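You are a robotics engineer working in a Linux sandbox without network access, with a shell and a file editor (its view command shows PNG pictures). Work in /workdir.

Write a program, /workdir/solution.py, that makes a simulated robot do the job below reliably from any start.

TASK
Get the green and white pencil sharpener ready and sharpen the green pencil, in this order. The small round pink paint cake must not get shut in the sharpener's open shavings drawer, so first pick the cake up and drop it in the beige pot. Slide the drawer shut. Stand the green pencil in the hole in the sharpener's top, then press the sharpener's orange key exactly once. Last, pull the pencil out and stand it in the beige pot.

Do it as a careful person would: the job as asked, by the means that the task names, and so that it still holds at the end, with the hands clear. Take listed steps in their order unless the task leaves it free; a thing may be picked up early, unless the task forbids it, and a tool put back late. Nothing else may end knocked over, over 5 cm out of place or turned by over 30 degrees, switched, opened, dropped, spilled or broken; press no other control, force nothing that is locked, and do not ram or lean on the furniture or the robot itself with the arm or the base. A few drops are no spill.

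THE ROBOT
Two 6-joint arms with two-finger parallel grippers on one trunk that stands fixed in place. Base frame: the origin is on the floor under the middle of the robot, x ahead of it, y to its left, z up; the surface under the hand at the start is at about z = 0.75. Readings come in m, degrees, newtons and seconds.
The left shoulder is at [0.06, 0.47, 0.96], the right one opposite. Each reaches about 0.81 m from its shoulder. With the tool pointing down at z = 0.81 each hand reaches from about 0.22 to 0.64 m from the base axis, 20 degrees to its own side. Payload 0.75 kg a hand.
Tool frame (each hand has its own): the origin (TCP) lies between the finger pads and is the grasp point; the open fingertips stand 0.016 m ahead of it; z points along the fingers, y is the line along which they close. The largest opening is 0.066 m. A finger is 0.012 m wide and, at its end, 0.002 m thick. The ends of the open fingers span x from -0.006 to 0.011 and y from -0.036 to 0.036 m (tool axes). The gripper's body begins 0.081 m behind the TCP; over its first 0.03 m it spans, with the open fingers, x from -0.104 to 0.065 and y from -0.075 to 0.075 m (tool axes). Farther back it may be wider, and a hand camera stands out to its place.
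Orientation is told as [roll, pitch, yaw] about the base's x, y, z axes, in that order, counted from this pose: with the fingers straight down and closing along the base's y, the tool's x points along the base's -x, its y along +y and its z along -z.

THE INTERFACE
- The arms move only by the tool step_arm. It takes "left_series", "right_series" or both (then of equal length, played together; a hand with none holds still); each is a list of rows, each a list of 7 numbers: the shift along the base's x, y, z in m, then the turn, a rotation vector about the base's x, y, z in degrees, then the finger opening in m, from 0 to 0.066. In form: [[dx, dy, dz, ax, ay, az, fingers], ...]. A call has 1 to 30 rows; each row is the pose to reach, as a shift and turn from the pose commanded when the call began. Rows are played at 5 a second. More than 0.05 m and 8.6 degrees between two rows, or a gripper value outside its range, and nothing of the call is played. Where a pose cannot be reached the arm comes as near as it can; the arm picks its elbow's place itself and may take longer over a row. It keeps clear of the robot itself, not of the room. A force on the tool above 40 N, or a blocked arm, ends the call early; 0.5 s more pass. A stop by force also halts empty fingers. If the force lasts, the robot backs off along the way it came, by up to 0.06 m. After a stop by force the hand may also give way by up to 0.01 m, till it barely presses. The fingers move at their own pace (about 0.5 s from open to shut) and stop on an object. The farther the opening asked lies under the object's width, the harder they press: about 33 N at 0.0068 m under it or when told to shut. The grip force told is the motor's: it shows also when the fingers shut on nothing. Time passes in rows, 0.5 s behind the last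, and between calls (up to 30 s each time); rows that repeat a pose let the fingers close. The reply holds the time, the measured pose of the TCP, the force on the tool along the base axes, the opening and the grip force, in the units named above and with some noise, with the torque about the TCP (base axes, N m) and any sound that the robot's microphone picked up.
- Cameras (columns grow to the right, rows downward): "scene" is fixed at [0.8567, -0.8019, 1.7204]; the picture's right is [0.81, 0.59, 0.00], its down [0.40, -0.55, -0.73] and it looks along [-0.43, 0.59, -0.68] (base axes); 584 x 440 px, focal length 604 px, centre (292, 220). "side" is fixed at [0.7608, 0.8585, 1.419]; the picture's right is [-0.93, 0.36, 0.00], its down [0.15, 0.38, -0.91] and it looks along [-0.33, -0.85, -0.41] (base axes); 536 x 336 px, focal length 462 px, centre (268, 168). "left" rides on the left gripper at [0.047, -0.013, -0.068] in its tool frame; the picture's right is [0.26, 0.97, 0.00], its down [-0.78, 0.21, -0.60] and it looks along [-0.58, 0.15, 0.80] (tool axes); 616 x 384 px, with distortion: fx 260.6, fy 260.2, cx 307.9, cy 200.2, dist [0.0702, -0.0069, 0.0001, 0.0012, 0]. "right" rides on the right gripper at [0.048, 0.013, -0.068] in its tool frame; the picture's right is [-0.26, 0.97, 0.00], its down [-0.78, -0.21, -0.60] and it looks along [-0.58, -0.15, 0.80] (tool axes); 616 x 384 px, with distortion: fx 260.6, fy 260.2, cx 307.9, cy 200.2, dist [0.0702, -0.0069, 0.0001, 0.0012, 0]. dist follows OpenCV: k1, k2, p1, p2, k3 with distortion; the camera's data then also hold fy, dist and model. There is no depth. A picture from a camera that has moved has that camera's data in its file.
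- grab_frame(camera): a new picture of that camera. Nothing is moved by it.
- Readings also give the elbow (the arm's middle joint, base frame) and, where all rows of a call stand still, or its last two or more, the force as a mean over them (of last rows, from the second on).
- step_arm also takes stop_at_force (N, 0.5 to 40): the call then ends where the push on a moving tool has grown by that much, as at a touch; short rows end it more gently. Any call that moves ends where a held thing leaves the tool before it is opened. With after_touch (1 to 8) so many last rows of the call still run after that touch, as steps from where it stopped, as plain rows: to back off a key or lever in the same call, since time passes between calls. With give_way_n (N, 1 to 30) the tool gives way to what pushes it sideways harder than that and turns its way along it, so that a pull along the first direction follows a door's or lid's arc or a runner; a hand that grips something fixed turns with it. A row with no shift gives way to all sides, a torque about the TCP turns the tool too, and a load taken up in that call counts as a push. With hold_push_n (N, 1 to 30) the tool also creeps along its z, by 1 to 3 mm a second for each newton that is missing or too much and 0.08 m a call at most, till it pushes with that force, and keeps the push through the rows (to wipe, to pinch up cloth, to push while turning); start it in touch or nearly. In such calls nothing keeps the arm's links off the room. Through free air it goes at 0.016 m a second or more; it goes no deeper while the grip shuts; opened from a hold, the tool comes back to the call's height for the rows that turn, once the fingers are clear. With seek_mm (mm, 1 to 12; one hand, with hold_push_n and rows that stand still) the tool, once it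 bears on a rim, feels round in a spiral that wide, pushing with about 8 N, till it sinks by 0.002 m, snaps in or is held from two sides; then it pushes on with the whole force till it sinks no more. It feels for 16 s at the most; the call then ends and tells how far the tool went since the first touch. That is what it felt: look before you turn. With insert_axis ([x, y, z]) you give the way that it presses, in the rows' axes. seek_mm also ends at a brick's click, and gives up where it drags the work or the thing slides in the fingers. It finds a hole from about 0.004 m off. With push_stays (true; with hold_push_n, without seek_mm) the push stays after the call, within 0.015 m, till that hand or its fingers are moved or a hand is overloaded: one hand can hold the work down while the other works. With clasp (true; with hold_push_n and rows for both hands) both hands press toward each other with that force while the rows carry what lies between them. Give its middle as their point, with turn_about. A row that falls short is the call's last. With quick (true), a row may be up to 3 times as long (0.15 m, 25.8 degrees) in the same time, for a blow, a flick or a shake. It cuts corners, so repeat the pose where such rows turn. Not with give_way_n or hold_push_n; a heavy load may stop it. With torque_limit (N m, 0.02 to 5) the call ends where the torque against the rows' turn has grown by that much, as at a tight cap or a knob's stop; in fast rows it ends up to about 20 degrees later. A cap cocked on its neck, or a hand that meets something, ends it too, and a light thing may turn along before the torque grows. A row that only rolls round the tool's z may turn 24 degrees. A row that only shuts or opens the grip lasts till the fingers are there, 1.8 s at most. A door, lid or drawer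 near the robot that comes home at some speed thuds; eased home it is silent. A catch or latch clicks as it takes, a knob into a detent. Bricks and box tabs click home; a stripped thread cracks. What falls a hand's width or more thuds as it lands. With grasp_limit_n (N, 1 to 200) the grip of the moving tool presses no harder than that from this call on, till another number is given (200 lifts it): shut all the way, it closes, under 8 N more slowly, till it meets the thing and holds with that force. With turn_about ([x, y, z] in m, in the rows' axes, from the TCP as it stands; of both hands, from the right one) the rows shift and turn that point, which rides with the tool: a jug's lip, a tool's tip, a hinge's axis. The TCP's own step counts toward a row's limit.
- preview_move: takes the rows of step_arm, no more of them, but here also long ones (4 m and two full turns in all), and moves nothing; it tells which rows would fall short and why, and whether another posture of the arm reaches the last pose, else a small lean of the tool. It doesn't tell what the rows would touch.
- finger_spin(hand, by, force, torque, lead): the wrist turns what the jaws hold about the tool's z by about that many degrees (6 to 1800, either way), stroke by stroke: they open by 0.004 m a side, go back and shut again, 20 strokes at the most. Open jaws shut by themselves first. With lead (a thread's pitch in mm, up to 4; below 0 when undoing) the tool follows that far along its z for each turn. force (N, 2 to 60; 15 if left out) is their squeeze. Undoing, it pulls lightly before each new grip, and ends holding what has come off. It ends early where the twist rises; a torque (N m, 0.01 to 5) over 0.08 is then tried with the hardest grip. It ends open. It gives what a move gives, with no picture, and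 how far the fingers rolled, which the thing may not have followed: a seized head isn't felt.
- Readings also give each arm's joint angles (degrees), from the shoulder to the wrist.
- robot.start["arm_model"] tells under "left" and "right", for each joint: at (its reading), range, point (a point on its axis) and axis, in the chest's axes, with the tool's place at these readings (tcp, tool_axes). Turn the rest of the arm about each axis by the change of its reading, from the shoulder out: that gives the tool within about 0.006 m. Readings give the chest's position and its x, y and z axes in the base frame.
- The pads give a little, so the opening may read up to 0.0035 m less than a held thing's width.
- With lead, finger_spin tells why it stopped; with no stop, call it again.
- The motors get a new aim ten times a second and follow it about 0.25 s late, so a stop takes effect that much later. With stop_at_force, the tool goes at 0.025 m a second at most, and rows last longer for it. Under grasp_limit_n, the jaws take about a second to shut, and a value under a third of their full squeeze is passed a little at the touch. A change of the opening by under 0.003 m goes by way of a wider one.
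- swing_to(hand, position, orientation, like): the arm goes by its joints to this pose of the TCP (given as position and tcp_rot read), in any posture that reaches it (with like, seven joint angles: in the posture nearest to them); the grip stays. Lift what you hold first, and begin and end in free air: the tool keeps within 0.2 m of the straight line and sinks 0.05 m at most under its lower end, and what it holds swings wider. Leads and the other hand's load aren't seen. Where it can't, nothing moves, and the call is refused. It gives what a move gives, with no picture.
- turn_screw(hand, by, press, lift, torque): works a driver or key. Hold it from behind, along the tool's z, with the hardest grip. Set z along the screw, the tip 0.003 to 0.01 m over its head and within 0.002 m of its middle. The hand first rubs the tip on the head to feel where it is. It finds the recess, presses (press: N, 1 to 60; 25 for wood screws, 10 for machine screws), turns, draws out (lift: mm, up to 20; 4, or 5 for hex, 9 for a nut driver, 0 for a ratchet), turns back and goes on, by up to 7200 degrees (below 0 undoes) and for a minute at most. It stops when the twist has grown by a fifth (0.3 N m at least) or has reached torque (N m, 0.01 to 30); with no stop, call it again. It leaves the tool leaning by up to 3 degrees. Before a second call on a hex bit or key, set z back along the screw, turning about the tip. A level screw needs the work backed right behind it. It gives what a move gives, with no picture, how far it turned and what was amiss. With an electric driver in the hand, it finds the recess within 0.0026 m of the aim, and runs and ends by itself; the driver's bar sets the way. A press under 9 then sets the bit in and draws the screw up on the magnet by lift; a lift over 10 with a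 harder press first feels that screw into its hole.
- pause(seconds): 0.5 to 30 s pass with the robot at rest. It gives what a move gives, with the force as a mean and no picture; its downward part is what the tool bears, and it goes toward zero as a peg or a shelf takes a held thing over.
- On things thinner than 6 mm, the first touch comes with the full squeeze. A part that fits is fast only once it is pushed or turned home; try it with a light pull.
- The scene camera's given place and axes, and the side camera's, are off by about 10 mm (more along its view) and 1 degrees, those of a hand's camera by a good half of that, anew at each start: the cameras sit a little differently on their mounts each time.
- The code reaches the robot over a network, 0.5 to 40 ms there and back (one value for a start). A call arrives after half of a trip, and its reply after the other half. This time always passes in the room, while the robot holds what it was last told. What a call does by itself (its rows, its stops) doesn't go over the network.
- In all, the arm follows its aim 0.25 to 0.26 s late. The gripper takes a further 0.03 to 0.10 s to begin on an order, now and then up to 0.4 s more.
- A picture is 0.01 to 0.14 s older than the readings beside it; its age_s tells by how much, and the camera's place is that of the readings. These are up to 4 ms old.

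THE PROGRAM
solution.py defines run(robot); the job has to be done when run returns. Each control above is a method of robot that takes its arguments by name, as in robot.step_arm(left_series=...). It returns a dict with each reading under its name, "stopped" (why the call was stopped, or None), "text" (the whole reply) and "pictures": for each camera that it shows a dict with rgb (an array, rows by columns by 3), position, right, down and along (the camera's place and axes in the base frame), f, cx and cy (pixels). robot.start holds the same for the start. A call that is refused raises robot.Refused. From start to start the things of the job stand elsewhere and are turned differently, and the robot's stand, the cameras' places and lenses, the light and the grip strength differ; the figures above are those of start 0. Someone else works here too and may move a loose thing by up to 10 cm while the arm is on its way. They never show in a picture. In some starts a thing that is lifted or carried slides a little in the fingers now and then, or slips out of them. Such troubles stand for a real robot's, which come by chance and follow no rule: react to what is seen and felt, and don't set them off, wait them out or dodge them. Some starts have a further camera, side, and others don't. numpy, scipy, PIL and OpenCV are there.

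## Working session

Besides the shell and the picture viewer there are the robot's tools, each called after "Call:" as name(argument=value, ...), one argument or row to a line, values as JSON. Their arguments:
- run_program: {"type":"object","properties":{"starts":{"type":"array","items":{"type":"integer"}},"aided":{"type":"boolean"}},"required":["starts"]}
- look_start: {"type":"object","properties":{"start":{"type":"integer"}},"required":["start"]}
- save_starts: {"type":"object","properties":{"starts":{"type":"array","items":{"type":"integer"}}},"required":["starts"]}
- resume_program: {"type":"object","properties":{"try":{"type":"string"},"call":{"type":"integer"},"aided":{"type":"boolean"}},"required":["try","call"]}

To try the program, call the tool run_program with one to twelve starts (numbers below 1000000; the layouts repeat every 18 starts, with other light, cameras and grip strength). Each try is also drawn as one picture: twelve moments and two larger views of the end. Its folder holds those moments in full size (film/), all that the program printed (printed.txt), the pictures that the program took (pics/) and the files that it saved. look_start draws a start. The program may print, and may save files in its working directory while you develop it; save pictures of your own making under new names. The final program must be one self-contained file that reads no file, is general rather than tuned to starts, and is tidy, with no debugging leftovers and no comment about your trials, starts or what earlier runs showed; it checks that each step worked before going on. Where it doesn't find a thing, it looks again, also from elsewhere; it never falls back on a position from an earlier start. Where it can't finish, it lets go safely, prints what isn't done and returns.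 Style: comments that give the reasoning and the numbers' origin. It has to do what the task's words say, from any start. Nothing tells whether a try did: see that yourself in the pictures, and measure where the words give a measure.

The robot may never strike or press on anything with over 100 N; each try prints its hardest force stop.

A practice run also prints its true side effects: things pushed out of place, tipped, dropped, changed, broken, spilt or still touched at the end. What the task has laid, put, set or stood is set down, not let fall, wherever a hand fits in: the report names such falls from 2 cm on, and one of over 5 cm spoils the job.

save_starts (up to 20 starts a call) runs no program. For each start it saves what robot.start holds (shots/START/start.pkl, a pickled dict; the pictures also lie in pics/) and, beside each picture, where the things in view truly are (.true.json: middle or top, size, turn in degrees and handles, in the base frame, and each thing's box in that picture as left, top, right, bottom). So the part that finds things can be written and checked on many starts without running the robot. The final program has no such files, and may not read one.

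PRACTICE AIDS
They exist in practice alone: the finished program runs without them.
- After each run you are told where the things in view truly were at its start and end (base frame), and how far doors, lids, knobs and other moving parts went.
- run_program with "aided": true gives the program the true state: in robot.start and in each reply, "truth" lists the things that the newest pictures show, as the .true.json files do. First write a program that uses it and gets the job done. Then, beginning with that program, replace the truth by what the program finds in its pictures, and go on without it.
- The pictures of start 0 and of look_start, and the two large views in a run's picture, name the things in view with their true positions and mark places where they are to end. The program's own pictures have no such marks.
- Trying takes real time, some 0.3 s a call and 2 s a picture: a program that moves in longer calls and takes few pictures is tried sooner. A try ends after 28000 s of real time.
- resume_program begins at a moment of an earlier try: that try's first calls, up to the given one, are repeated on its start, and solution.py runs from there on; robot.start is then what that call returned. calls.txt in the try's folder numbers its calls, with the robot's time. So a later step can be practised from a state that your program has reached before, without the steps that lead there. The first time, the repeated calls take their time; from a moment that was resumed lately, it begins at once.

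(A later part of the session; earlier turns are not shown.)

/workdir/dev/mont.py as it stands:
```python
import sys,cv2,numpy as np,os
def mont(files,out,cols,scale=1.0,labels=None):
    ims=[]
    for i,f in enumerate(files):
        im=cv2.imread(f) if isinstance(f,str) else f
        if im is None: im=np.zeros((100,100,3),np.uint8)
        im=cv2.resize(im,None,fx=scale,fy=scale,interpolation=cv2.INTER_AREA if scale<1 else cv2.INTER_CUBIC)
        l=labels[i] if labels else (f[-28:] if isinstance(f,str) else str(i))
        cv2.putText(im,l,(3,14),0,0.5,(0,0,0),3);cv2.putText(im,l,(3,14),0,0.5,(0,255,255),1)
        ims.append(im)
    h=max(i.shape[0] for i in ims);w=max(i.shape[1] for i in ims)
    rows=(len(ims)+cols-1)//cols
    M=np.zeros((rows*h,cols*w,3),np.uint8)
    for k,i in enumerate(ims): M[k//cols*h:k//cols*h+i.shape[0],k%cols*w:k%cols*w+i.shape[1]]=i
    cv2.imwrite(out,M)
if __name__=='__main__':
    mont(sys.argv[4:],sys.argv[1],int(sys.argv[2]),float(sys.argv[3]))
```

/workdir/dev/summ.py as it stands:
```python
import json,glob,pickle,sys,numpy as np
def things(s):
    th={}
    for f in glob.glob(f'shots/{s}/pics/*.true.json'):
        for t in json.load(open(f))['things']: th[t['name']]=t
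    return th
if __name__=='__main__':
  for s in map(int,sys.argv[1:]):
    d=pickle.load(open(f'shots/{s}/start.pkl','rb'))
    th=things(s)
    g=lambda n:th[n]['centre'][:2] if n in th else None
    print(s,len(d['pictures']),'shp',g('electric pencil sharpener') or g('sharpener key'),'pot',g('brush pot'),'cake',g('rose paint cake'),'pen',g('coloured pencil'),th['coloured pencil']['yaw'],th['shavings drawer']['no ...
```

```bash
cd /workdir; ls runs/002_start0 runs/002_start0/*/ | head -80; cut -c1-330 runs/002_start0/printed.txt | head -90; head -5 runs/002_start0/calls.txt | cut -c1-200
```

```text
runs/002_start0:
calls.txt
film
film.png
log.pkl
pics
printed.txt
solution.py

runs/002_start0/film/:
00_0s.png
01_5s.png
02_5s.png
03_10s.png
04_16s.png
05_16s.png
06_22s.png
07_22s.png
08_29s.png
09_33s.png
10_33s.png
11_34s.png

runs/002_start0/pics/:
000_left.json
000_left.png
000_right.json
000_right.png
000_scene.json
000_scene.png
000_side.json
000_side.png
002_right.json
002_right.png
004_right.json
004_right.png
007_right.json
007_right.png
009_right.json
009_right.png
011_right.json
011_right.png
014_right.json
014_right.png
016_right.json
016_right.png
018_right.json
018_right.png
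021_right.json
021_right.png
023_right.json
023_right.png
026_right.json
026_right.png
028_right.json
028_right.png
031_right.json
031_right.png
033_right.json
033_right.png
035_right.json
035_right.png
036_scene.json
036_scene.png
['Refused', 'start']
right t 2.0 cmd [ 0.36 -0.16  0.98] err mm [-1.5 -2.7  6.6] deg [ 0.5 -0.5 -0.1] F [1.4, 1.7, 6.3] w 0.066 None q [45.8, 14.0, 0.0, 85.6, 0.0, 79.7, 45.9] []
time: 2.0
left_position: [0.3405, 0.0956, 1.0349]
left_tcp_rot: [0.5, 0.6, -0.1]
left_force: [3.8, -3.2, 1.4]
left_moment: [0.26, 0.15, -0.03]
left_grip_width: 0.0659
left_grasp_force: 0.0
left_joint angles: [53.1, 22.8, 0.0, 63.1, 0.2, 94.9, 53.0]
left_elbow: [0.1638, 0.3354, 1.214]
right_position: [0.3585, -0.1627, 0.9866]
right_tcp_rot: [0.5, -0.5, -0.1]
right_force: [1.4, 1.7, 6.3]
right_moment: [-0.17, 0.24, -0.04]
right_grip_width: 0.066
right_grasp_force: 0.1
right_joint angles: [45.8, 14.0, 0.0, 85.6, 0.0, 79.7, 45.9]
right_elbow: [0.1504, -0.3734, 1.2384]
right joints allow a turn about the tool's z of: [130.0, -220.0]
chest position: [0.0, 0.0002, 0.96]
chest axes: [[1.0, 0.0, 0.0], [0.0, 1.0, 0.0], [0.0, 0.0, 1.0]]
dict_keys(['stopped', 'text', 'time', 'left_position', 'left_tcp_rot', 'left_force', 'left_moment', 'left_grip_width', 'left_grasp_force', 'left_joint angles', 'left_elbow', 'right_position', 'right_tcp_rot', 'right_force', 'right_moment', 'right_grip_width', 'right_grasp_force', 'right_joint angles', 'right_elbow', "right joint
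dict_keys(['stopped', 'text', 'taken', 'truth', 'pictures'])
taken
right t 3.6 cmd [ 0.36 -0.16  0.98] err mm [-1.7 -3.   4.5] deg [ 0.4 -0.4 -0.1] F [3.3, 2.7, 5.6] w 0.045 None q [45.8, 14.1, 0.0, 86.0, 0.0, 79.4, 45.9] []
right t 5.2 cmd [ 0.36 -0.16  0.98] err mm [-1.7 -3.2  4.1] deg [ 0.4 -0.4 -0.1] F [-1.5, -1.3, 2.9] w 0.0254 None q [45.8, 14.1, 0.0, 86.1, 0.0, 79.4, 45.9] []
right t 6.8 cmd [ 0.36 -0.16  0.98] err mm [-1.9 -3.2  3.8] deg [ 0.3 -0.4 -0.1] F [-3.5, -2.6, 0.0] w 0.0081 None q [45.8, 14.1, 0.0, 86.1, 0.0, 79.4, 45.9] []
right t 8.2 cmd [ 0.36 -0.16  0.98] err mm [-1.9 -3.3  3.7] deg [ 0.3 -0.3 -0.1] F [-3.1, -2.6, 0.5] w 0.0002 None q [45.8, 14.1, 0.0, 86.1, 0.0, 79.4, 45.9] []
right t 10.4 cmd [ 0.36 -0.16  0.98] err mm [-1.8 -3.4  3.7] deg [ 0.3 -0.4 -0.1] F [-2.1, -3.0, -2.5] w 0.066 None q [45.8, 14.1, 0.0, 86.1, 0.0, 79.4, 45.9] []
right t 12.0 cmd [ 0.4  -0.14  0.9 ] err mm [-6.4 -4.2  1.2] deg [-0.2  0.1 -0.2] F [-12.9, -12.0, -0.7] w 0.066 None q [44.3, 26.0, 0.0, 83.9, 0.0, 70.3, 44.5] []
right t 13.4 cmd [ 0.4  -0.14  0.83] err mm [-2.3 -0.8  5.4] deg [ 0.4 -0.5 -0.2] F [1.8, 2.3, 6.3] w 0.066 None q [44.3, 31.8, 0.0, 87.9, -0.1, 59.7, 44.5] []
right t 16.0 cmd [ 0.4  -0.14  0.9 ] err mm [ -6.   -5.  -18.8] deg [-1.2  2.5 -0.3] F [-2.0, -1.6, -7.6] w 0.066 None q [43.9, 29.0, 0.0, 83.1, 0.9, 70.6, -16.2] []
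right t 18.6 cmd [ 0.4  -0.14  0.9 ] err mm [ -4.4  -4.7 -12.6] deg [-1.4  2.7 -0.5] F [-3.6, -4.9, -6.4] w 0.066 None q [43.8, 28.9, 0.0, 82.0, 0.9, 72.0, -76.0] []
right t 21.8 cmd [ 0.4  -0.14  0.92] err mm [ -4.8  -5.  -19.3] deg [-1.3  2.5  0.3] F [0.5, -0.6, -8.6] w 0.066 None q [43.8, 27.8, 0.0, 81.2, 0.8, 73.8, 3.2] []
right t 25.6 cmd [ 0.4  -0.14  0.92] err mm [ -3.7  -4.  -14.8] deg [-1.9  0.9  0.5] F [7.5, 7.0, -3.2] w 0.066 None q [44.4, 27.2, 0.0, 81.1, -0.8, 73.6, 104.2] []
right t 29.4 cmd [ 0.4  -0.14  0.95] err mm [-1.5 -3.8  0.5] deg [ 0.6  0.5 -0.8] F [-19.5, -19.4, -5.0] w 0.066 None q [43.1, 40.0, 0.0, 52.6, 2.1, 107.4, 3.9] []
right t 31.4 cmd [ 0.5  -0.12  0.95] err mm [ -3.1  -1.9 -21.1] deg [-1.   2.3  0.3] F [16.8, 14.6, 0.3] w 0.066 None q [38.0, 31.1, 0.0, 71.7, 1.5, 59.6, -2.8] []
right t 32.8 cmd [ 0.5  -0.12  0.98] err mm [-1.1 -2.6 -1.9] deg [ 0.3  0.7 -0.1] F [-17.9, -14.9, -6.1] w 0.066 None q [38.1, 50.9, 0.0, 24.6, 0.7, 104.8, -1.6] []
{'stopped': None, 'text': 'right hand would fall short: row 1 (row 1: the arm is stretched; short by 0.312 m and 0.0 degrees; no clear posture reaches the last pose from here)', 'right hand would fall short': 'row 1 (row 1: the arm is stretched; short by 0.312 m and 0.0 degrees; no clear posture reaches the last pose from here)'
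time: 34.0
left_position: [0.3405, 0.0955, 1.0346]
left_tcp_rot: [0.4, 0.5, -0.1]
left_force: [2.1, -1.4, 0.3]
left_mean force: [0.52, -0.61, 0.26]
left_moment: [0.01, 0.03, 0.01]
left_grip_width: 0.0659
left_grasp_force: 0.1
left_joint angles: [53.1, 22.8, 0.0, 63.2, 0.2, 94.7, 53.0]
left_elbow: [0.1609, 0.3329, 1.2148]
right_position: [0.4989, -0.1225, 0.9781]
right_tcp_rot: [0.7, 0.3, 39.9]
right_force: [-15.0, -12.0, -3.9]
right_mean force: [-15.16, -12.41, -4.14]
right_moment: [0.04, -0.18, 0.02]
right_grip_width: 0.066
right_grasp_force: 0.0
right_joint angles: [38.1, 50.9, 0.0, 24.6, 0.7, 104.8, -1.6]
right_elbow: [0.2712, -0.3045, 1.1039]
chest position: [0.0, 0.0002, 0.96]
chest axes: [[1.0, 0.0, 0.0], [0.0, 1.0, 0.0], [0.0, 0.0, 1.0]]
1 2.0 s step_arm
2 2.0 s grab_frame
3 3.6 s step_arm
4 3.6 s grab_frame
5 5.2 s step_arm
```

View /workdir/runs/002_start0/film.png

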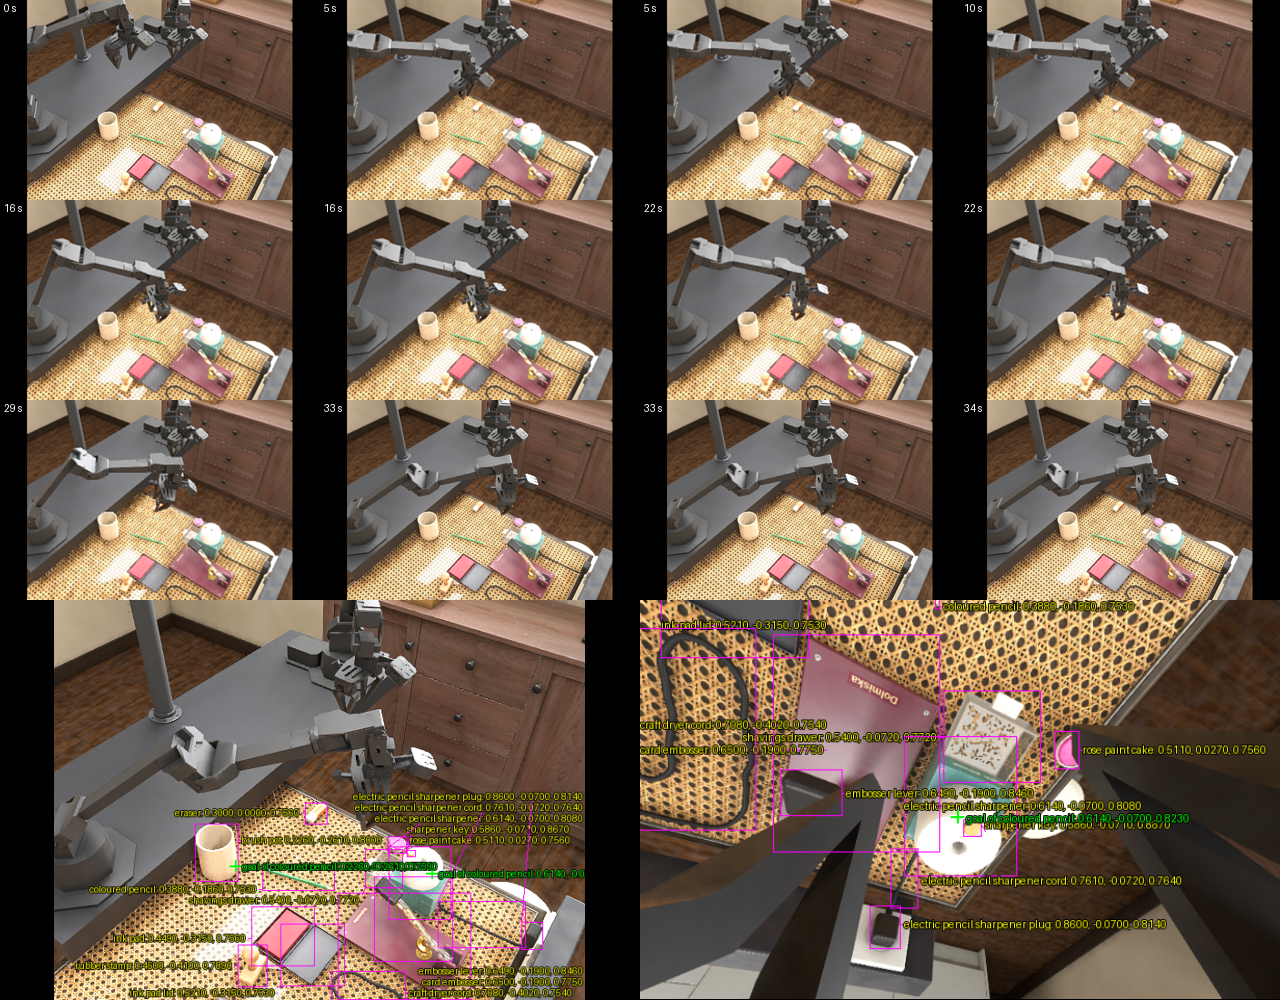

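```bash
cd /workdir; python3 dev/mont.py dev/m1.png 3 1 runs/002_start0/pics/0{02,04,07,09,11,16,18,21,23}_right.png
```

```text
(no output)
```

View /workdir/dev/m1.png

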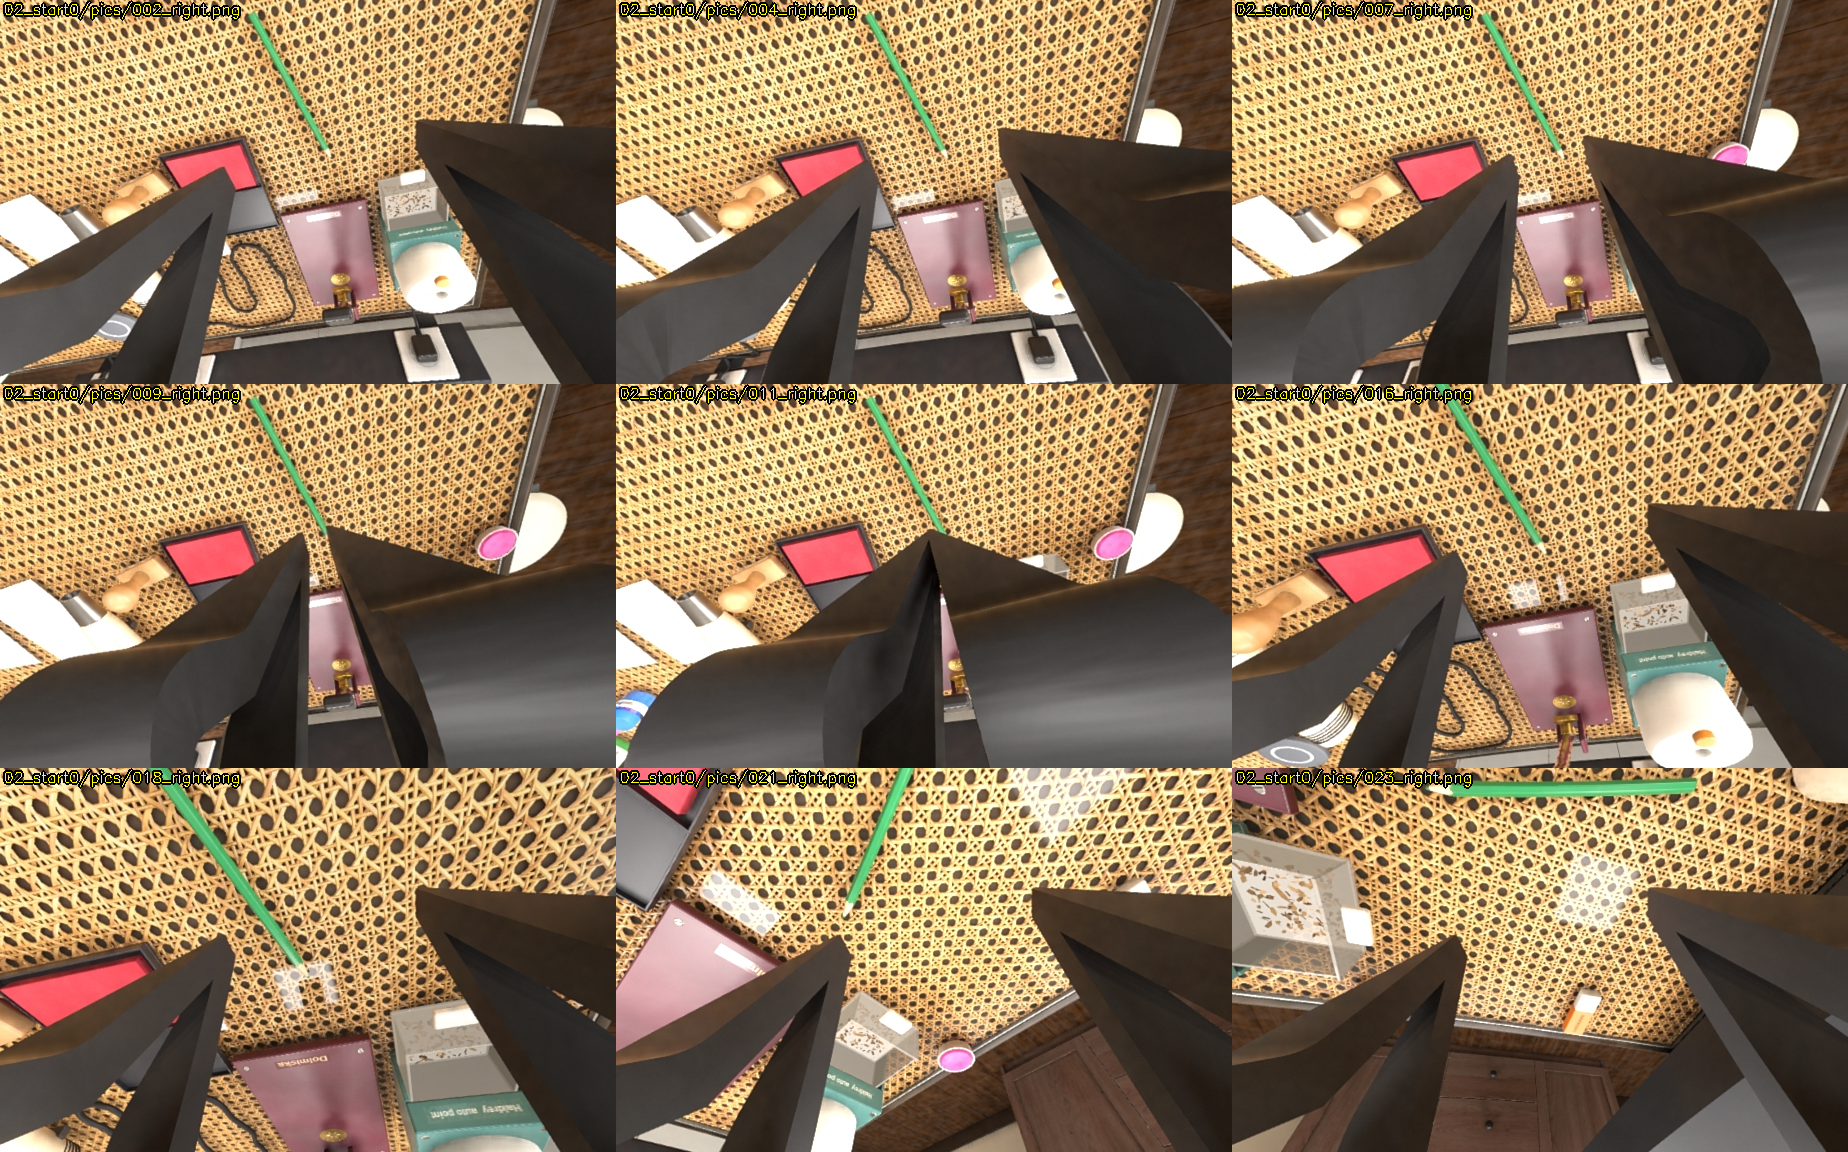

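```bash
cd /workdir; cat > dev/vis0.py <<'E'
import numpy as np,cv2,pickle
from scipy.spatial.transform import Rotation as Ro
np.set_printoptions(precision=4,suppress=True,linewidth=200)
class View:
    def __init__(s,pic):
        s.rgb=np.asarray(pic['rgb']);s.p=np.array(pic['position'],float)
        R=np.column_stack([pic['right'],pic['down'],pic['along']]);u,_,v=np.linalg.svd(R);s.R=u@v
        s.K=np.array([[pic['f'],0,pic['cx']],[0,pic.get('fy',pic['f']),pic['cy']],[0,0,1.]])
        s.dist=np.array(pic.get('dist',np.zeros(5)),float)
    def project(s,P):
        c=(np.asarray(P,float)-s.p)@s.R
        z=np.maximum(c[...,2],1e-4);x=c[...,0]/z;y=c[...,1]/z
        r2=x*x+y*y;k1,k2,p1,p2,_=s.dist;r2=np.minimum(r2,4)
        f=1+k1*r2+k2*r2*r2
        return np.stack([(x*f+2*p1*x*y+p2*(r2+2*x*x))*s.K[0,0]+s.K[0,2],(y*f+p1*(r2+2*y*y)+2*p2*x*y)*s.K[1,1]+s.K[1,2]],-1)
    def rays(s,uv):
        uv=np.asarray(uv,float);n=cv2.undistortPointsIter(uv.reshape(-1,1,2),s.K,s.dist,None,None,(3,20,1e-8)).reshape(-1,2)
        d=np.column_stack([n,np.ones(len(n))])@s.R.T
        return (d/np.linalg.norm(d,axis=1,keepdims=True)).reshape(uv.shape[:-1]+(3,))
    def onplane(s,uv,z):
        d=s.rays(uv);return s.p+d*((z-s.p[2])/d[...,2:3])
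    def ortho(s,x0,x1,y0,y1,res=0.001,z=0.75):
        X,Y=np.meshgrid(np.arange(x0,x1,res),np.arange(y0,y1,res),indexing='ij')
        uv=s.project(np.stack([X,Y,np.full_like(X,z)],-1)).astype(np.float32)
        return cv2.remap(s.rgb,uv[...,0],uv[...,1],cv2.INTER_LINEAR)
E
cat > dev/t1.py <<'E'
import sys;sys.path.insert(0,'dev')
from vis0 import *
from mont import mont
L=pickle.load(open('runs/002_start0/log.pkl','rb'))
ims=[View(L[i]['pic']).ortho(0.2,0.65,-0.45,0.1,0.001)[...,::-1] for i in (0,6,8,10,12,15)]
mont(ims,'dev/m1.png',3,1.1)
E
python3 dev/t1.py
```

```text
(no output)
```

View /workdir/dev/m1.png

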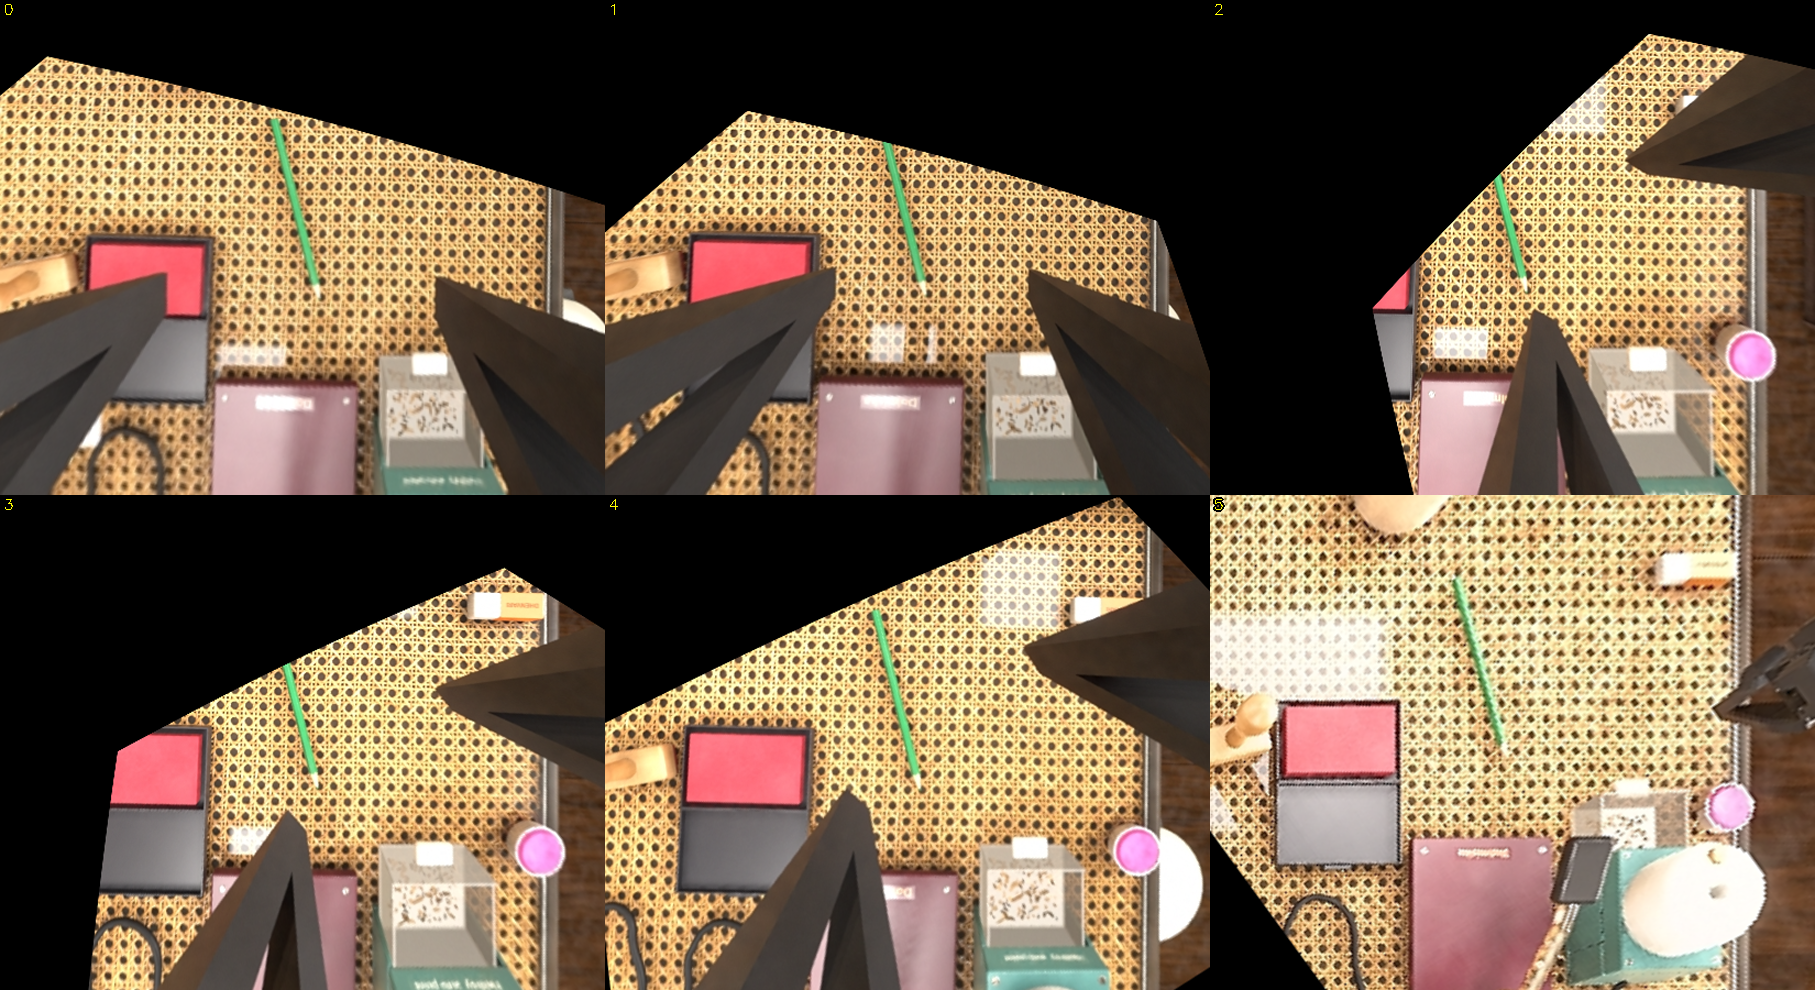

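```bash
cd /workdir; cat > dev/lat0.py <<'E'
import sys;sys.path.insert(0,'dev')
from vis0 import *
from scipy.spatial import cKDTree
from scipy.optimize import least_squares
import copy
def holes(v,Z=0.75,res=0.001):
    x0,x1,y0,y1=0.1,0.85,-0.6,0.25
    X,Y=np.meshgrid(np.arange(x0,x1,res),np.arange(y0,y1,res),indexing='ij')
    P=np.stack([X,Y,np.full_like(X,Z)],-1)
    uv=v.project(P).astype(np.float32)
    h,w=v.rgb.shape[:2]
    c=(P-v.p)@v.R
    ok=(c[...,2]>0.02)&(uv[...,0]>1)&(uv[...,0]<w-2)&(uv[...,1]>1)&(uv[...,1]<h-2)&(np.abs(c[...,0])<1.4*c[...,2])&(np.abs(c[...,1])<1.0*c[...,2])
    g=cv2.GaussianBlur(v.rgb[...,0].astype(np.float32),(0,0),0.5)
    o=cv2.remap(g,uv[...,0],uv[...,1],cv2.INTER_LINEAR)
    a=cv2.GaussianBlur(o,(0,0),2.0);b=cv2.GaussianBlur(o,(0,0),4.0)
    d=(b-a)/(b+20)
    ok=cv2.erode(ok.astype(np.uint8),np.ones((13,13)))>0
    pk=(d==cv2.dilate(d,np.ones((7,7))))&(d>0.08)&ok
    i,j=np.nonzero(pk)
    di=0.5*(d[i-1,j]-d[i+1,j])/(d[i-1,j]-2*d[i,j]+d[i+1,j]);dj=0.5*(d[i,j-1]-d[i,j+1])/(d[i,j-1]-2*d[i,j]+d[i,j+1])
    return v.project(np.column_stack([x0+(i+di)*res,y0+(j+dj)*res,np.full(len(i),Z)]))
def fit(v,PX=0.0125,PY=0.0125,Z=0.75,verbose=False):
    v=copy.copy(v)
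    for it in range(2):
        uv=holes(v,Z)
        if len(uv)<30:return None
        d=v.rays(uv);p0=v.p.copy();R0=v.R.copy()
        def pts(t):
            e=d@Ro.from_rotvec(t[:3]).as_matrix().T
            return p0[:2]+e[:,:2]*((Z-p0[2]-t[3])/e[:,2:3])
        t=np.zeros(4);Pv=np.array([PX,PY])
        for tol in(0.3,0.2,0.15):
            Q=pts(t)/Pv;T=cKDTree(Q);E=[]
            for s in([1,0],[0,1]):
                dd,k=T.query(Q+s);db,_=T.query(Q-s);m=(dd<tol)&(db<tol)
                E+= [(a,b,*s) for a,b in zip(np.nonzero(m)[0],k[m])]
            E=np.array(E)
            if len(E)<30:return None
            t=least_squares(lambda t:((lambda Q:Q[E[:,1]]-Q[E[:,0]]-E[:,2:])(pts(t)/Pv)).ravel(),t,loss='soft_l1',f_scale=0.05).x
        k=np.unique(E[:,:2]);
        for _ in range(3):
            Q=pts(t)[k]/Pv
            ph=np.angle(np.exp(2j*np.pi*Q).mean(0))/2/np.pi
            idx=np.round(Q-ph)
            r=least_squares(lambda s:(pts(s)[k]/Pv-idx-s[4:]).ravel(),np.r_[t,ph],loss='cauchy',f_scale=0.08);t=r.x[:4]
        v.R=Ro.from_rotvec(t[:3]).as_matrix()@R0;v.p=p0+[0,0,t[3]]
    v.n=len(k);v.res=np.median(np.abs(r.fun));v.ph=r.x[4:];v.Q=pts(t)[k];v.rr=r.fun.reshape(-1,2);v.idx=idx
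    return v
if __name__=='__main__':
    L=pickle.load(open('runs/002_start0/log.pkl','rb'))
    from numpy.fft import fft2
    for i in(0,6,10,12,15):
        v=View(L[i]['pic']);Q=v.onplane(holes(v),0.75)[:,:2]
        Q=Q[(Q[:,0]>0.27)&(Q[:,0]<0.45)&(Q[:,1]>-0.25)&(Q[:,1]<-0.03)]
        T=cKDTree(Q)
        for s in([0.0125,0],[0,0.0125]):
            dd,k=T.query(Q+s);m=dd<0.003;print(i,(Q[k[m]]-Q[m]).mean(0)*1e3,(Q[k[m]]-Q[m]).std(0)*1e3,m.sum(),len(Q))
E
python3 dev/lat0.py
```

```text
Traceback (most recent call last):
  File "/workdir/dev/lat0.py", line 54, in <module>
    v=View(L[i]['pic']);Q=v.onplane(holes(v),0.75)[:,:2]
                                    ~~~~~^^^
  File "/workdir/dev/lat0.py", line 21, in holes
    di=0.5*(d[i-1,j]-d[i+1,j])/(d[i-1,j]-2*d[i,j]+d[i+1,j]);dj=0.5*(d[i,j-1]-d[i,j+1])/(d[i,j-1]-2*d[i,j]+d[i,j+1])
                     ~^^^^^^^
IndexError: index 750 is out of bounds for axis 0 with size 750
```

```bash
cd /workdir; sed -i 's/ok=cv2.erode(ok.astype(np.uint8),np.ones((13,13)))>0/ok=cv2.erode(ok.astype(np.uint8),np.ones((13,13)),borderValue=0)>0/' dev/lat0.py; python3 dev/lat0.py
```

```text
0 [14.3077 -0.4451] [0.19   0.3117] 128 149
0 [ 0.4077 13.1068] [0.2597 0.305 ] 136 149
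6 [14.1172 -0.3211] [0.3804 0.3687] 94 115
6 [ 0.367 12.976] [0.2737 0.2045] 102 115
10 [14.1727 -0.27  ] [0.2954 0.2729] 106 127
10 [ 0.3406 12.9563] [0.3096 0.1974] 112 127
12 [14.0467 -0.3776] [0.3147 0.4178] 166 196
12 [ 0.4192 12.9583] [0.2937 0.3292] 174 196
15 [14.732   0.0363] [0.4076 0.4329] 151 195
15 [-0.076 13.52 ] [0.4797 0.4851] 169 195
```

```bash
cd /workdir; cat > dev/t2.py <<'E'
import sys;sys.path.insert(0,'dev')
from lat0 import *
from summ import things
A=[]
for s in range(18):
    d=pickle.load(open(f'shots/{s}/start.pkl','rb'))
    o=f'{s:2d}'
    for c in('scene','right','left'):
        v=View(d['pictures'][c]);w=fit(v,0.0145,0.0133)
        if w is None:o+=f' | {c} none';continue
        e=Ro.from_matrix(w.R@v.R.T).as_rotvec(degrees=True)
        o+=f' | {c} n{w.n:4d} res{w.res:.3f} rot{np.round(e,1)} dz{(w.p-v.p)[2]*1e3:6.1f}'
        if c=='scene':A.append([(w.p[2]-0.75)/(v.p[2]-0.75),*e])
    print(o)
print(np.mean(A,0),np.std(A,0))
E
time python3 dev/t2.py
```

```text
 0 | scene n1098 res0.021 rot[ 0.1 -0.9 -0.5] dz -10.7 | right n1105 res0.021 rot[0.  1.3 2.1] dz   6.3 | left n 305 res0.018 rot[-1.3  1.2  0.7] dz   2.0
 1 | scene n 769 res0.018 rot[ 0.6 -0.3  0.3] dz   3.3 | right n1039 res0.022 rot[-3.1 -0.2 -2.7] dz   5.1 | left n 426 res0.018 rot[-1.3  1.7 -1.3] dz  16.3
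 2 | scene n1338 res0.021 rot[-1.2  0.2 -0.2] dz  -0.7 | right n1117 res0.022 rot[-0.6  1.2 -0.3] dz  17.2 | left n 301 res0.017 rot[-0.9  1.4  3.4] dz  10.5
 3 | scene n1117 res0.021 rot[0.6 0.1 0.4] dz   5.3 | right n 862 res0.022 rot[ 1.   2.1 -4.5] dz  12.9 | left n 296 res0.018 rot[-1.2  2.3  4.9] dz  12.3
 4 | scene n1164 res0.020 rot[ 0.6 -0.4 -0.4] dz  -4.1 | right n1196 res0.021 rot[2.1 3.8 0.4] dz   7.0 | left n 437 res0.018 rot[-0.3  2.5 -1.9] dz   7.7
 5 | scene n1266 res0.020 rot[ 0.  -1.3  0.5] dz   7.1 | right n 831 res0.021 rot[-2.8 -1.3 -0.1] dz  -2.5 | left n 341 res0.019 rot[-0.9 -2.  -1.4] dz  -7.5
 6 | scene n 773 res0.021 rot[0.6 1.5 0.5] dz   3.3 | right n 827 res0.022 rot[-1.9  0.4  1.5] dz   9.9 | left n 351 res0.018 rot[ 1.7 -0.2  1.9] dz   3.7
 7 | scene n 733 res0.019 rot[-0.4  0.9  0.4] dz  16.1 | right n 832 res0.020 rot[-2.3 -2.9 -1.8] dz   4.2 | left n 399 res0.019 rot[-3.6 -1.5 -3.1] dz   3.0
 8 | scene n1117 res0.021 rot[-0.3  0.3  0.6] dz  -1.2 | right n 989 res0.021 rot[ 0.3 -0.6 -1.3] dz   2.3 | left n 398 res0.018 rot[ 0.7  1.6 -1.1] dz  17.1
 9 | scene n 817 res0.021 rot[-0.7 -0.2 -0.1] dz   7.1 | right n1164 res0.021 rot[1.4 1.5 0.6] dz   8.6 | left n 297 res0.018 rot[ 2.3 -0.2  1.5] dz  12.0
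10 | scene n1437 res0.022 rot[-0.4 -0.6 -0.5] dz -12.2 | right n1089 res0.020 rot[ 2.6  2.1 -0.9] dz   7.1 | left n 372 res0.018 rot[ 4.4 -1.4  0.3] dz   0.7
11 | scene n 901 res0.019 rot[-0.4  0.7 -0.9] dz   0.0 | right n1051 res0.022 rot[ 1.2 -1.  -2.1] dz  16.1 | left n 421 res0.019 rot[-2.7  0.1 -2.5] dz   9.1
12 | scene n1176 res0.021 rot[ 0.6  0.2 -0.2] dz   5.9 | right n 916 res0.020 rot[ 0.6  0.6 -2.5] dz   5.0 | left n 404 res0.018 rot[-0.6 -1.1  1.5] dz   8.6
13 | scene n 729 res0.018 rot[-0.7 -0.   0.1] dz   8.1 | right n1086 res0.021 rot[-1.9  1.   3. ] dz   4.2 | left n 334 res0.018 rot[ 4.  -4.4 -1.9] dz  10.4
14 | scene n 775 res0.019 rot[-0.8  0.1  0. ] dz -10.2 | right n1026 res0.021 rot[-1.5 -0.6  0.9] dz  14.4 | left n 323 res0.019 rot[ 2.8 -1.5 -0.6] dz   7.5
15 | scene n1368 res0.022 rot[-1.4 -0.6  0.5] dz   4.3 | right n1178 res0.022 rot[-1.7 -0.8 -0. ] dz   4.5 | left n 339 res0.019 rot[-1.7  0.5 -3.4] dz   3.9
16 | scene n 812 res0.019 rot[0.2 0.5 0.4] dz  11.7 | right n1082 res0.021 rot[ 2.   0.5 -0.7] dz  11.4 | left n 378 res0.018 rot[ 2.1 -1.6 -1. ] dz   4.3
17 | scene n 768 res0.020 rot[-1.2 -1.2  1.1] dz   2.9 | right n 983 res0.021 rot[-0.1  0.8  3.2] dz  -3.6 | left n 363 res0.018 rot[ 4.2 -4.4 -1.6] dz   1.3
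[ 1.0031 -0.2138 -0.0424  0.1081] [0.0097 0.6597 0.6987 0.483 ]
real	0m26.794s
user	0m30.098s
sys	0m4.963s
```

```bash
cd /workdir; cat > dev/t3.py <<'E'
import sys;sys.path.insert(0,'dev')
from lat0 import *
def grid(w):
    G=np.full((90,110,2),np.nan)
    ok=np.abs(w.rr).max(1)<0.12
    i=w.idx.astype(int)[ok];G[i[:,0],i[:,1]+60]=w.rr[ok];return G
def corr(A,B,di,dj):
    B=np.roll(B,(di,dj),(0,1));m=~np.isnan(A[...,0]+B[...,0])
    if m.sum()<20:return 0,0
    a=A[m]-A[m].mean(0);b=B[m]-B[m].mean(0);return (a*b).sum()/np.sqrt((a*a).sum()*(b*b).sum()),m.sum()
L=pickle.load(open('runs/002_start0/log.pkl','rb'))
W=[fit(View(l['pic']),0.0145,0.0133) for l in L]
G=grid(W[0])
print('dx',[(d,round(corr(G,G,d,0)[0],2)) for d in range(1,24)])
print('dy',[(d,round(corr(G,G,0,d)[0],2)) for d in range(1,30)])
S=grid(W[-1])
for l,w in zip(L,W):
    v=View(l['pic']);H=grid(w)
    C=np.array([[corr(S,H,i,j)[0] for j in range(-3,4)] for i in range(-3,4)])
    k=np.unravel_index(C.argmax(),C.shape);sh=(np.array(k)-3-w.ph+W[-1].ph)*[14.5,13.3]
    print(w.n,np.round(np.sort(C.ravel())[-2:],2),'shift',np.round(sh,1),'dz %.1f'%((w.p-v.p)[2]*1e3),'rot',np.round(Ro.from_matrix(w.R@v.R.T).as_rotvec(degrees=True),2),l['read']['right_joint angles'])
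E
time python3 dev/t3.py
```

```text
dx [(1, np.float64(0.61)), (2, np.float64(0.41)), (3, np.float64(0.25)), (4, np.float64(0.13)), (5, np.float64(0.08)), (6, np.float64(0.14)), (7, np.float64(0.25)), (8, np.float64(0.34)), (9, np.float64(0.39)), (10, np.float64(0.36)), (11, np.float64(0.3)), (12, np.float64(0.14)), (13, np.float64(0.01)), (14, np.float64(0.01)), (15, np.float64(0.07)), (16, np.float64(0.13)), (17, np.float64(0.29)), (18, np.float64(0.26)), (19, np.float64(0.3)), (20, np.float64(0.23)), (21, np.float64(0.13)), (22, np.float64(0.04)), (23, np.float64(0.04))]
dy [(1, np.float64(0.58)), (2, np.float64(0.44)), (3, np.float64(0.3)), (4, np.float64(0.1)), (5, np.float64(-0.03)), (6, np.float64(-0.07)), (7, np.float64(-0.03)), (8, np.float64(0.04)), (9, np.float64(0.14)), (10, np.float64(0.19)), (11, np.float64(0.2)), (12, np.float64(0.19)), (13, np.float64(0.04)), (14, np.float64(-0.11)), (15, np.float64(-0.29)), (16, np.float64(-0.43)), (17, np.float64(-0.49)), (18, np.float64(-0.46)), (19, np.float64(-0.35)), (20, np.float64(-0.2)), (21, np.float64(-0.1)), (22, np.float64(0.09)), (23, np.float64(0.11)), (24, np.float64(0.08)), (25, np.float64(0.08)), (26, np.float64(-0.04)), (27, np.float64(-0.23)), (28, np.float64(-0.29)), (29, np.float64(-0.3))]
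733 [0.41 0.47] shift [  9.2 -38.4] dz 6.4 rot [0.14 1.27 1.64] [45.8, 14.0, 0.0, 85.6, 0.0, 79.7, 45.9]
673 [0.43 0.49] shift [  9.2 -38.4] dz 6.6 rot [0.13 1.27 1.6 ] [45.8, 14.1, 0.0, 86.0, 0.0, 79.4, 45.9]
589 [0.39 0.45] shift [  8.9 -38.2] dz 6.3 rot [0.09 1.23 1.59] [45.8, 14.1, 0.0, 86.1, 0.0, 79.4, 45.9]
531 [0.43 0.5 ] shift [  9.1 -38.2] dz 6.4 rot [0.09 1.26 1.58] [45.8, 14.1, 0.0, 86.1, 0.0, 79.4, 45.9]
529 [0.45 0.52] shift [  9.2 -38.1] dz 6.1 rot [0.1  1.27 1.59] [45.8, 14.1, 0.0, 86.1, 0.0, 79.4, 45.9]
724 [0.4  0.46] shift [  9.2 -38.4] dz 6.4 rot [0.15 1.28 1.62] [45.8, 14.1, 0.0, 86.1, 0.0, 79.4, 45.9]
517 [0.45 0.47] shift [  9.4 -38.3] dz 6.8 rot [0.15 1.3  1.41] [44.3, 26.0, 0.0, 83.9, 0.0, 70.3, 44.5]
322 [0.44 0.53] shift [  9.7 -38.1] dz 6.7 rot [0.09 1.18 1.19] [44.3, 31.8, 0.0, 87.9, -0.1, 59.7, 44.5]
338 [0.49 0.58] shift [ 13.1 -33.8] dz 6.0 rot [0.4  1.23 1.31] [43.9, 29.0, 0.0, 83.1, 0.9, 70.6, -16.2]
383 [0.48 0.53] shift [ 11.5 -28.4] dz 5.1 rot [0.61 1.48 1.36] [43.8, 28.9, 0.0, 82.0, 0.9, 72.0, -76.0]
402 [0.44 0.44] shift [ 12.5 -35.8] dz 6.1 rot [0.45 1.21 1.41] [43.8, 27.8, 0.0, 81.2, 0.8, 73.8, 3.2]
676 [0.44 0.51] shift [  4.1 -37.1] dz 6.8 rot [0.17 1.65 1.44] [44.4, 27.2, 0.0, 81.1, -0.8, 73.6, 104.2]
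599 [0.47 0.58] shift [ 12.6 -36.6] dz 6.5 rot [0.92 1.63 1.75] [43.1, 40.0, 0.0, 52.6, 2.1, 107.4, 3.9]
138 [0.29 0.42] shift [ 13.3 -35.6] dz 5.6 rot [-0.01  0.7   1.4 ] [38.0, 31.1, 0.0, 71.7, 1.5, 59.6, -2.8]
413 [0.48 0.49] shift [ 12.4 -37. ] dz 5.8 rot [0.51 1.05 2.13] [38.1, 50.9, 0.0, 24.6, 0.7, 104.8, -1.6]
1110 [0.5 1. ] shift [0. 0.] dz -10.8 rot [ 0.06 -0.86 -0.45] [38.1, 50.9, 0.0, 24.6, 0.7, 104.8, -1.6]
real	0m9.206s
user	0m8.102s
sys	0m1.688s
```

```bash
cd /workdir; cat > dev/t4.py <<'E'
import sys;sys.path.insert(0,'dev')
from lat0 import *
from mont import mont
PX,PY=0.0145,0.0133;N=10
def cells(w):
    I,J=np.meshgrid(np.arange(10*N,55*N)/N,np.arange(-45*N,15*N)/N,indexing='ij')
    o=(N-1)/2/N
    P=np.stack([(I-o+w.ph[0])*PX,(J-o+w.ph[1])*PY,np.full(I.shape,0.75)],-1)
    uv=w.project(P).astype(np.float32)
    im=cv2.remap(w.rgb,uv[...,0],uv[...,1],cv2.INTER_LINEAR)
    ok=np.zeros((45,60),bool);i=w.idx.astype(int)[np.abs(w.rr).max(1)<0.12]+[-10,45]
    i=i[(i>=0).all(1)&(i<[45,60]).all(1)];ok[i[:,0],i[:,1]]=True
    C=im[...,1].astype(np.float32).reshape(45,N,60,N).transpose(0,2,1,3).reshape(45,60,N*N)
    C=C-C.mean(-1,keepdims=True);C/=C.std(-1,keepdims=True)+1e-3
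    C*=ok[...,None]
    k=np.ones((3,3),np.float32)
    from scipy.ndimage import uniform_filter
    M=uniform_filter(C,(3,3,1))/np.maximum(uniform_filter(ok.astype(np.float32),3),1e-3)[...,None]
    C=(C-M)*ok[...,None];C/=np.linalg.norm(C,axis=-1,keepdims=True)+1e-6
    return C,ok,im
def corr(A,B,di,dj):
    b=np.roll(B[0],(di,dj),(0,1));m=A[1]&np.roll(B[1],(di,dj),(0,1))
    return (A[0]*b).sum()/max(m.sum(),20)
L=pickle.load(open('runs/002_start0/log.pkl','rb'))
W=[fit(View(l['pic']),PX,PY) for l in L]
Cs=[cells(w) for w in W]
G=Cs[0]
print('dx',[(d,round(float(corr(G,G,d,0)),2)) for d in range(1,30)])
print('dy',[(d,round(float(corr(G,G,0,d)),2)) for d in range(1,40)])
for ref in(-1,0):
  for l,w,H in zip(L,W,Cs):
    v=View(l['pic'])
    C=np.array([[corr(Cs[ref],H,i,j) for j in range(-4,5)] for i in range(-4,5)])
    k=np.unravel_index(C.argmax(),C.shape);sh=(np.array(k)-4-w.ph+W[ref].ph)*[14.5,13.3]
    print(w.n,np.round(np.sort(C.ravel())[-2:],2),'shift',np.round(sh,1))
mont([Cs[i][2][...,::-1] for i in(0,12,15)],'dev/m1.png',3,1)
E
time python3 dev/t4.py
```

```text
dx [(1, -0.09), (2, 0.06), (3, 0.03), (4, 0.02), (5, 0.04), (6, 0.03), (7, 0.01), (8, 0.0), (9, -0.02), (10, -0.03), (11, 0.02), (12, -0.04), (13, -0.03), (14, 0.0), (15, 0.01), (16, 0.0), (17, 0.02), (18, -0.01), (19, -0.01), (20, -0.02), (21, -0.0), (22, -0.0), (23, -0.0), (24, -0.0), (25, -0.02), (26, -0.01), (27, -0.01), (28, 0.02), (29, 0.0)]
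dy [(1, -0.15), (2, 0.05), (3, 0.05), (4, 0.02), (5, 0.02), (6, 0.02), (7, 0.01), (8, 0.02), (9, -0.01), (10, 0.0), (11, -0.0), (12, 0.04), (13, 0.02), (14, -0.03), (15, 0.02), (16, 0.0), (17, 0.03), (18, -0.0), (19, -0.0), (20, 0.01), (21, -0.01), (22, 0.01), (23, 0.01), (24, 0.01), (25, 0.02), (26, 0.02), (27, 0.01), (28, 0.01), (29, 0.03), (30, 0.02), (31, 0.03), (32, 0.01), (33, 0.01), (34, 0.02), (35, 0.02), (36, 0.01), (37, 0.01), (38, 0.01), (39, -0.01)]
733 [0.03 0.19] shift [  9.2 -38.4]
673 [0.03 0.19] shift [  9.2 -38.4]
589 [0.03 0.2 ] shift [  8.9 -38.2]
531 [0.04 0.21] shift [  9.1 -38.2]
529 [0.03 0.21] shift [  9.2 -38.1]
724 [0.03 0.19] shift [  9.2 -38.4]
517 [0.03 0.18] shift [  9.4 -38.3]
322 [0.04 0.14] shift [  9.7 -38.1]
338 [0.05 0.21] shift [ 13.1 -33.8]
383 [0.04 0.21] shift [ 11.5 -28.4]
402 [0.03 0.19] shift [ 12.5 -35.8]
676 [0.03 0.15] shift [  4.1 -37.1]
599 [0.04 0.2 ] shift [ 12.6 -36.6]
138 [0.09 0.16] shift [ 13.3 -35.6]
413 [0.04 0.2 ] shift [ 12.4 -37. ]
1110 [0.09 1.  ] shift [0. 0.]
733 [0.06 1.  ] shift [0. 0.]
673 [0.08 0.56] shift [-0.  0.]
589 [0.07 0.57] shift [-0.3  0.3]
531 [0.07 0.56] shift [-0.1  0.2]
529 [0.07 0.57] shift [-0.   0.3]
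724 [0.07 0.57] shift [-0.  0.]
517 [0.07 0.48] shift [0.3 0.1]
322 [0.08 0.44] shift [0.5 0.4]
338 [0.06 0.49] shift [3.9 4.6]
383 [0.05 0.49] shift [ 2.3 10. ]
402 [0.05 0.45] shift [3.3 2.6]
676 [0.05 0.38] shift [-5.1  1.3]
599 [0.07 0.52] shift [3.5 1.8]
138 [0.18 0.27] shift [4.1 2.8]
413 [0.15 0.34] shift [3.3 1.5]
1110 [0.03 0.19] shift [-9.2 38.4]
real	0m11.393s
user	0m10.175s
sys	0m1.784s
```

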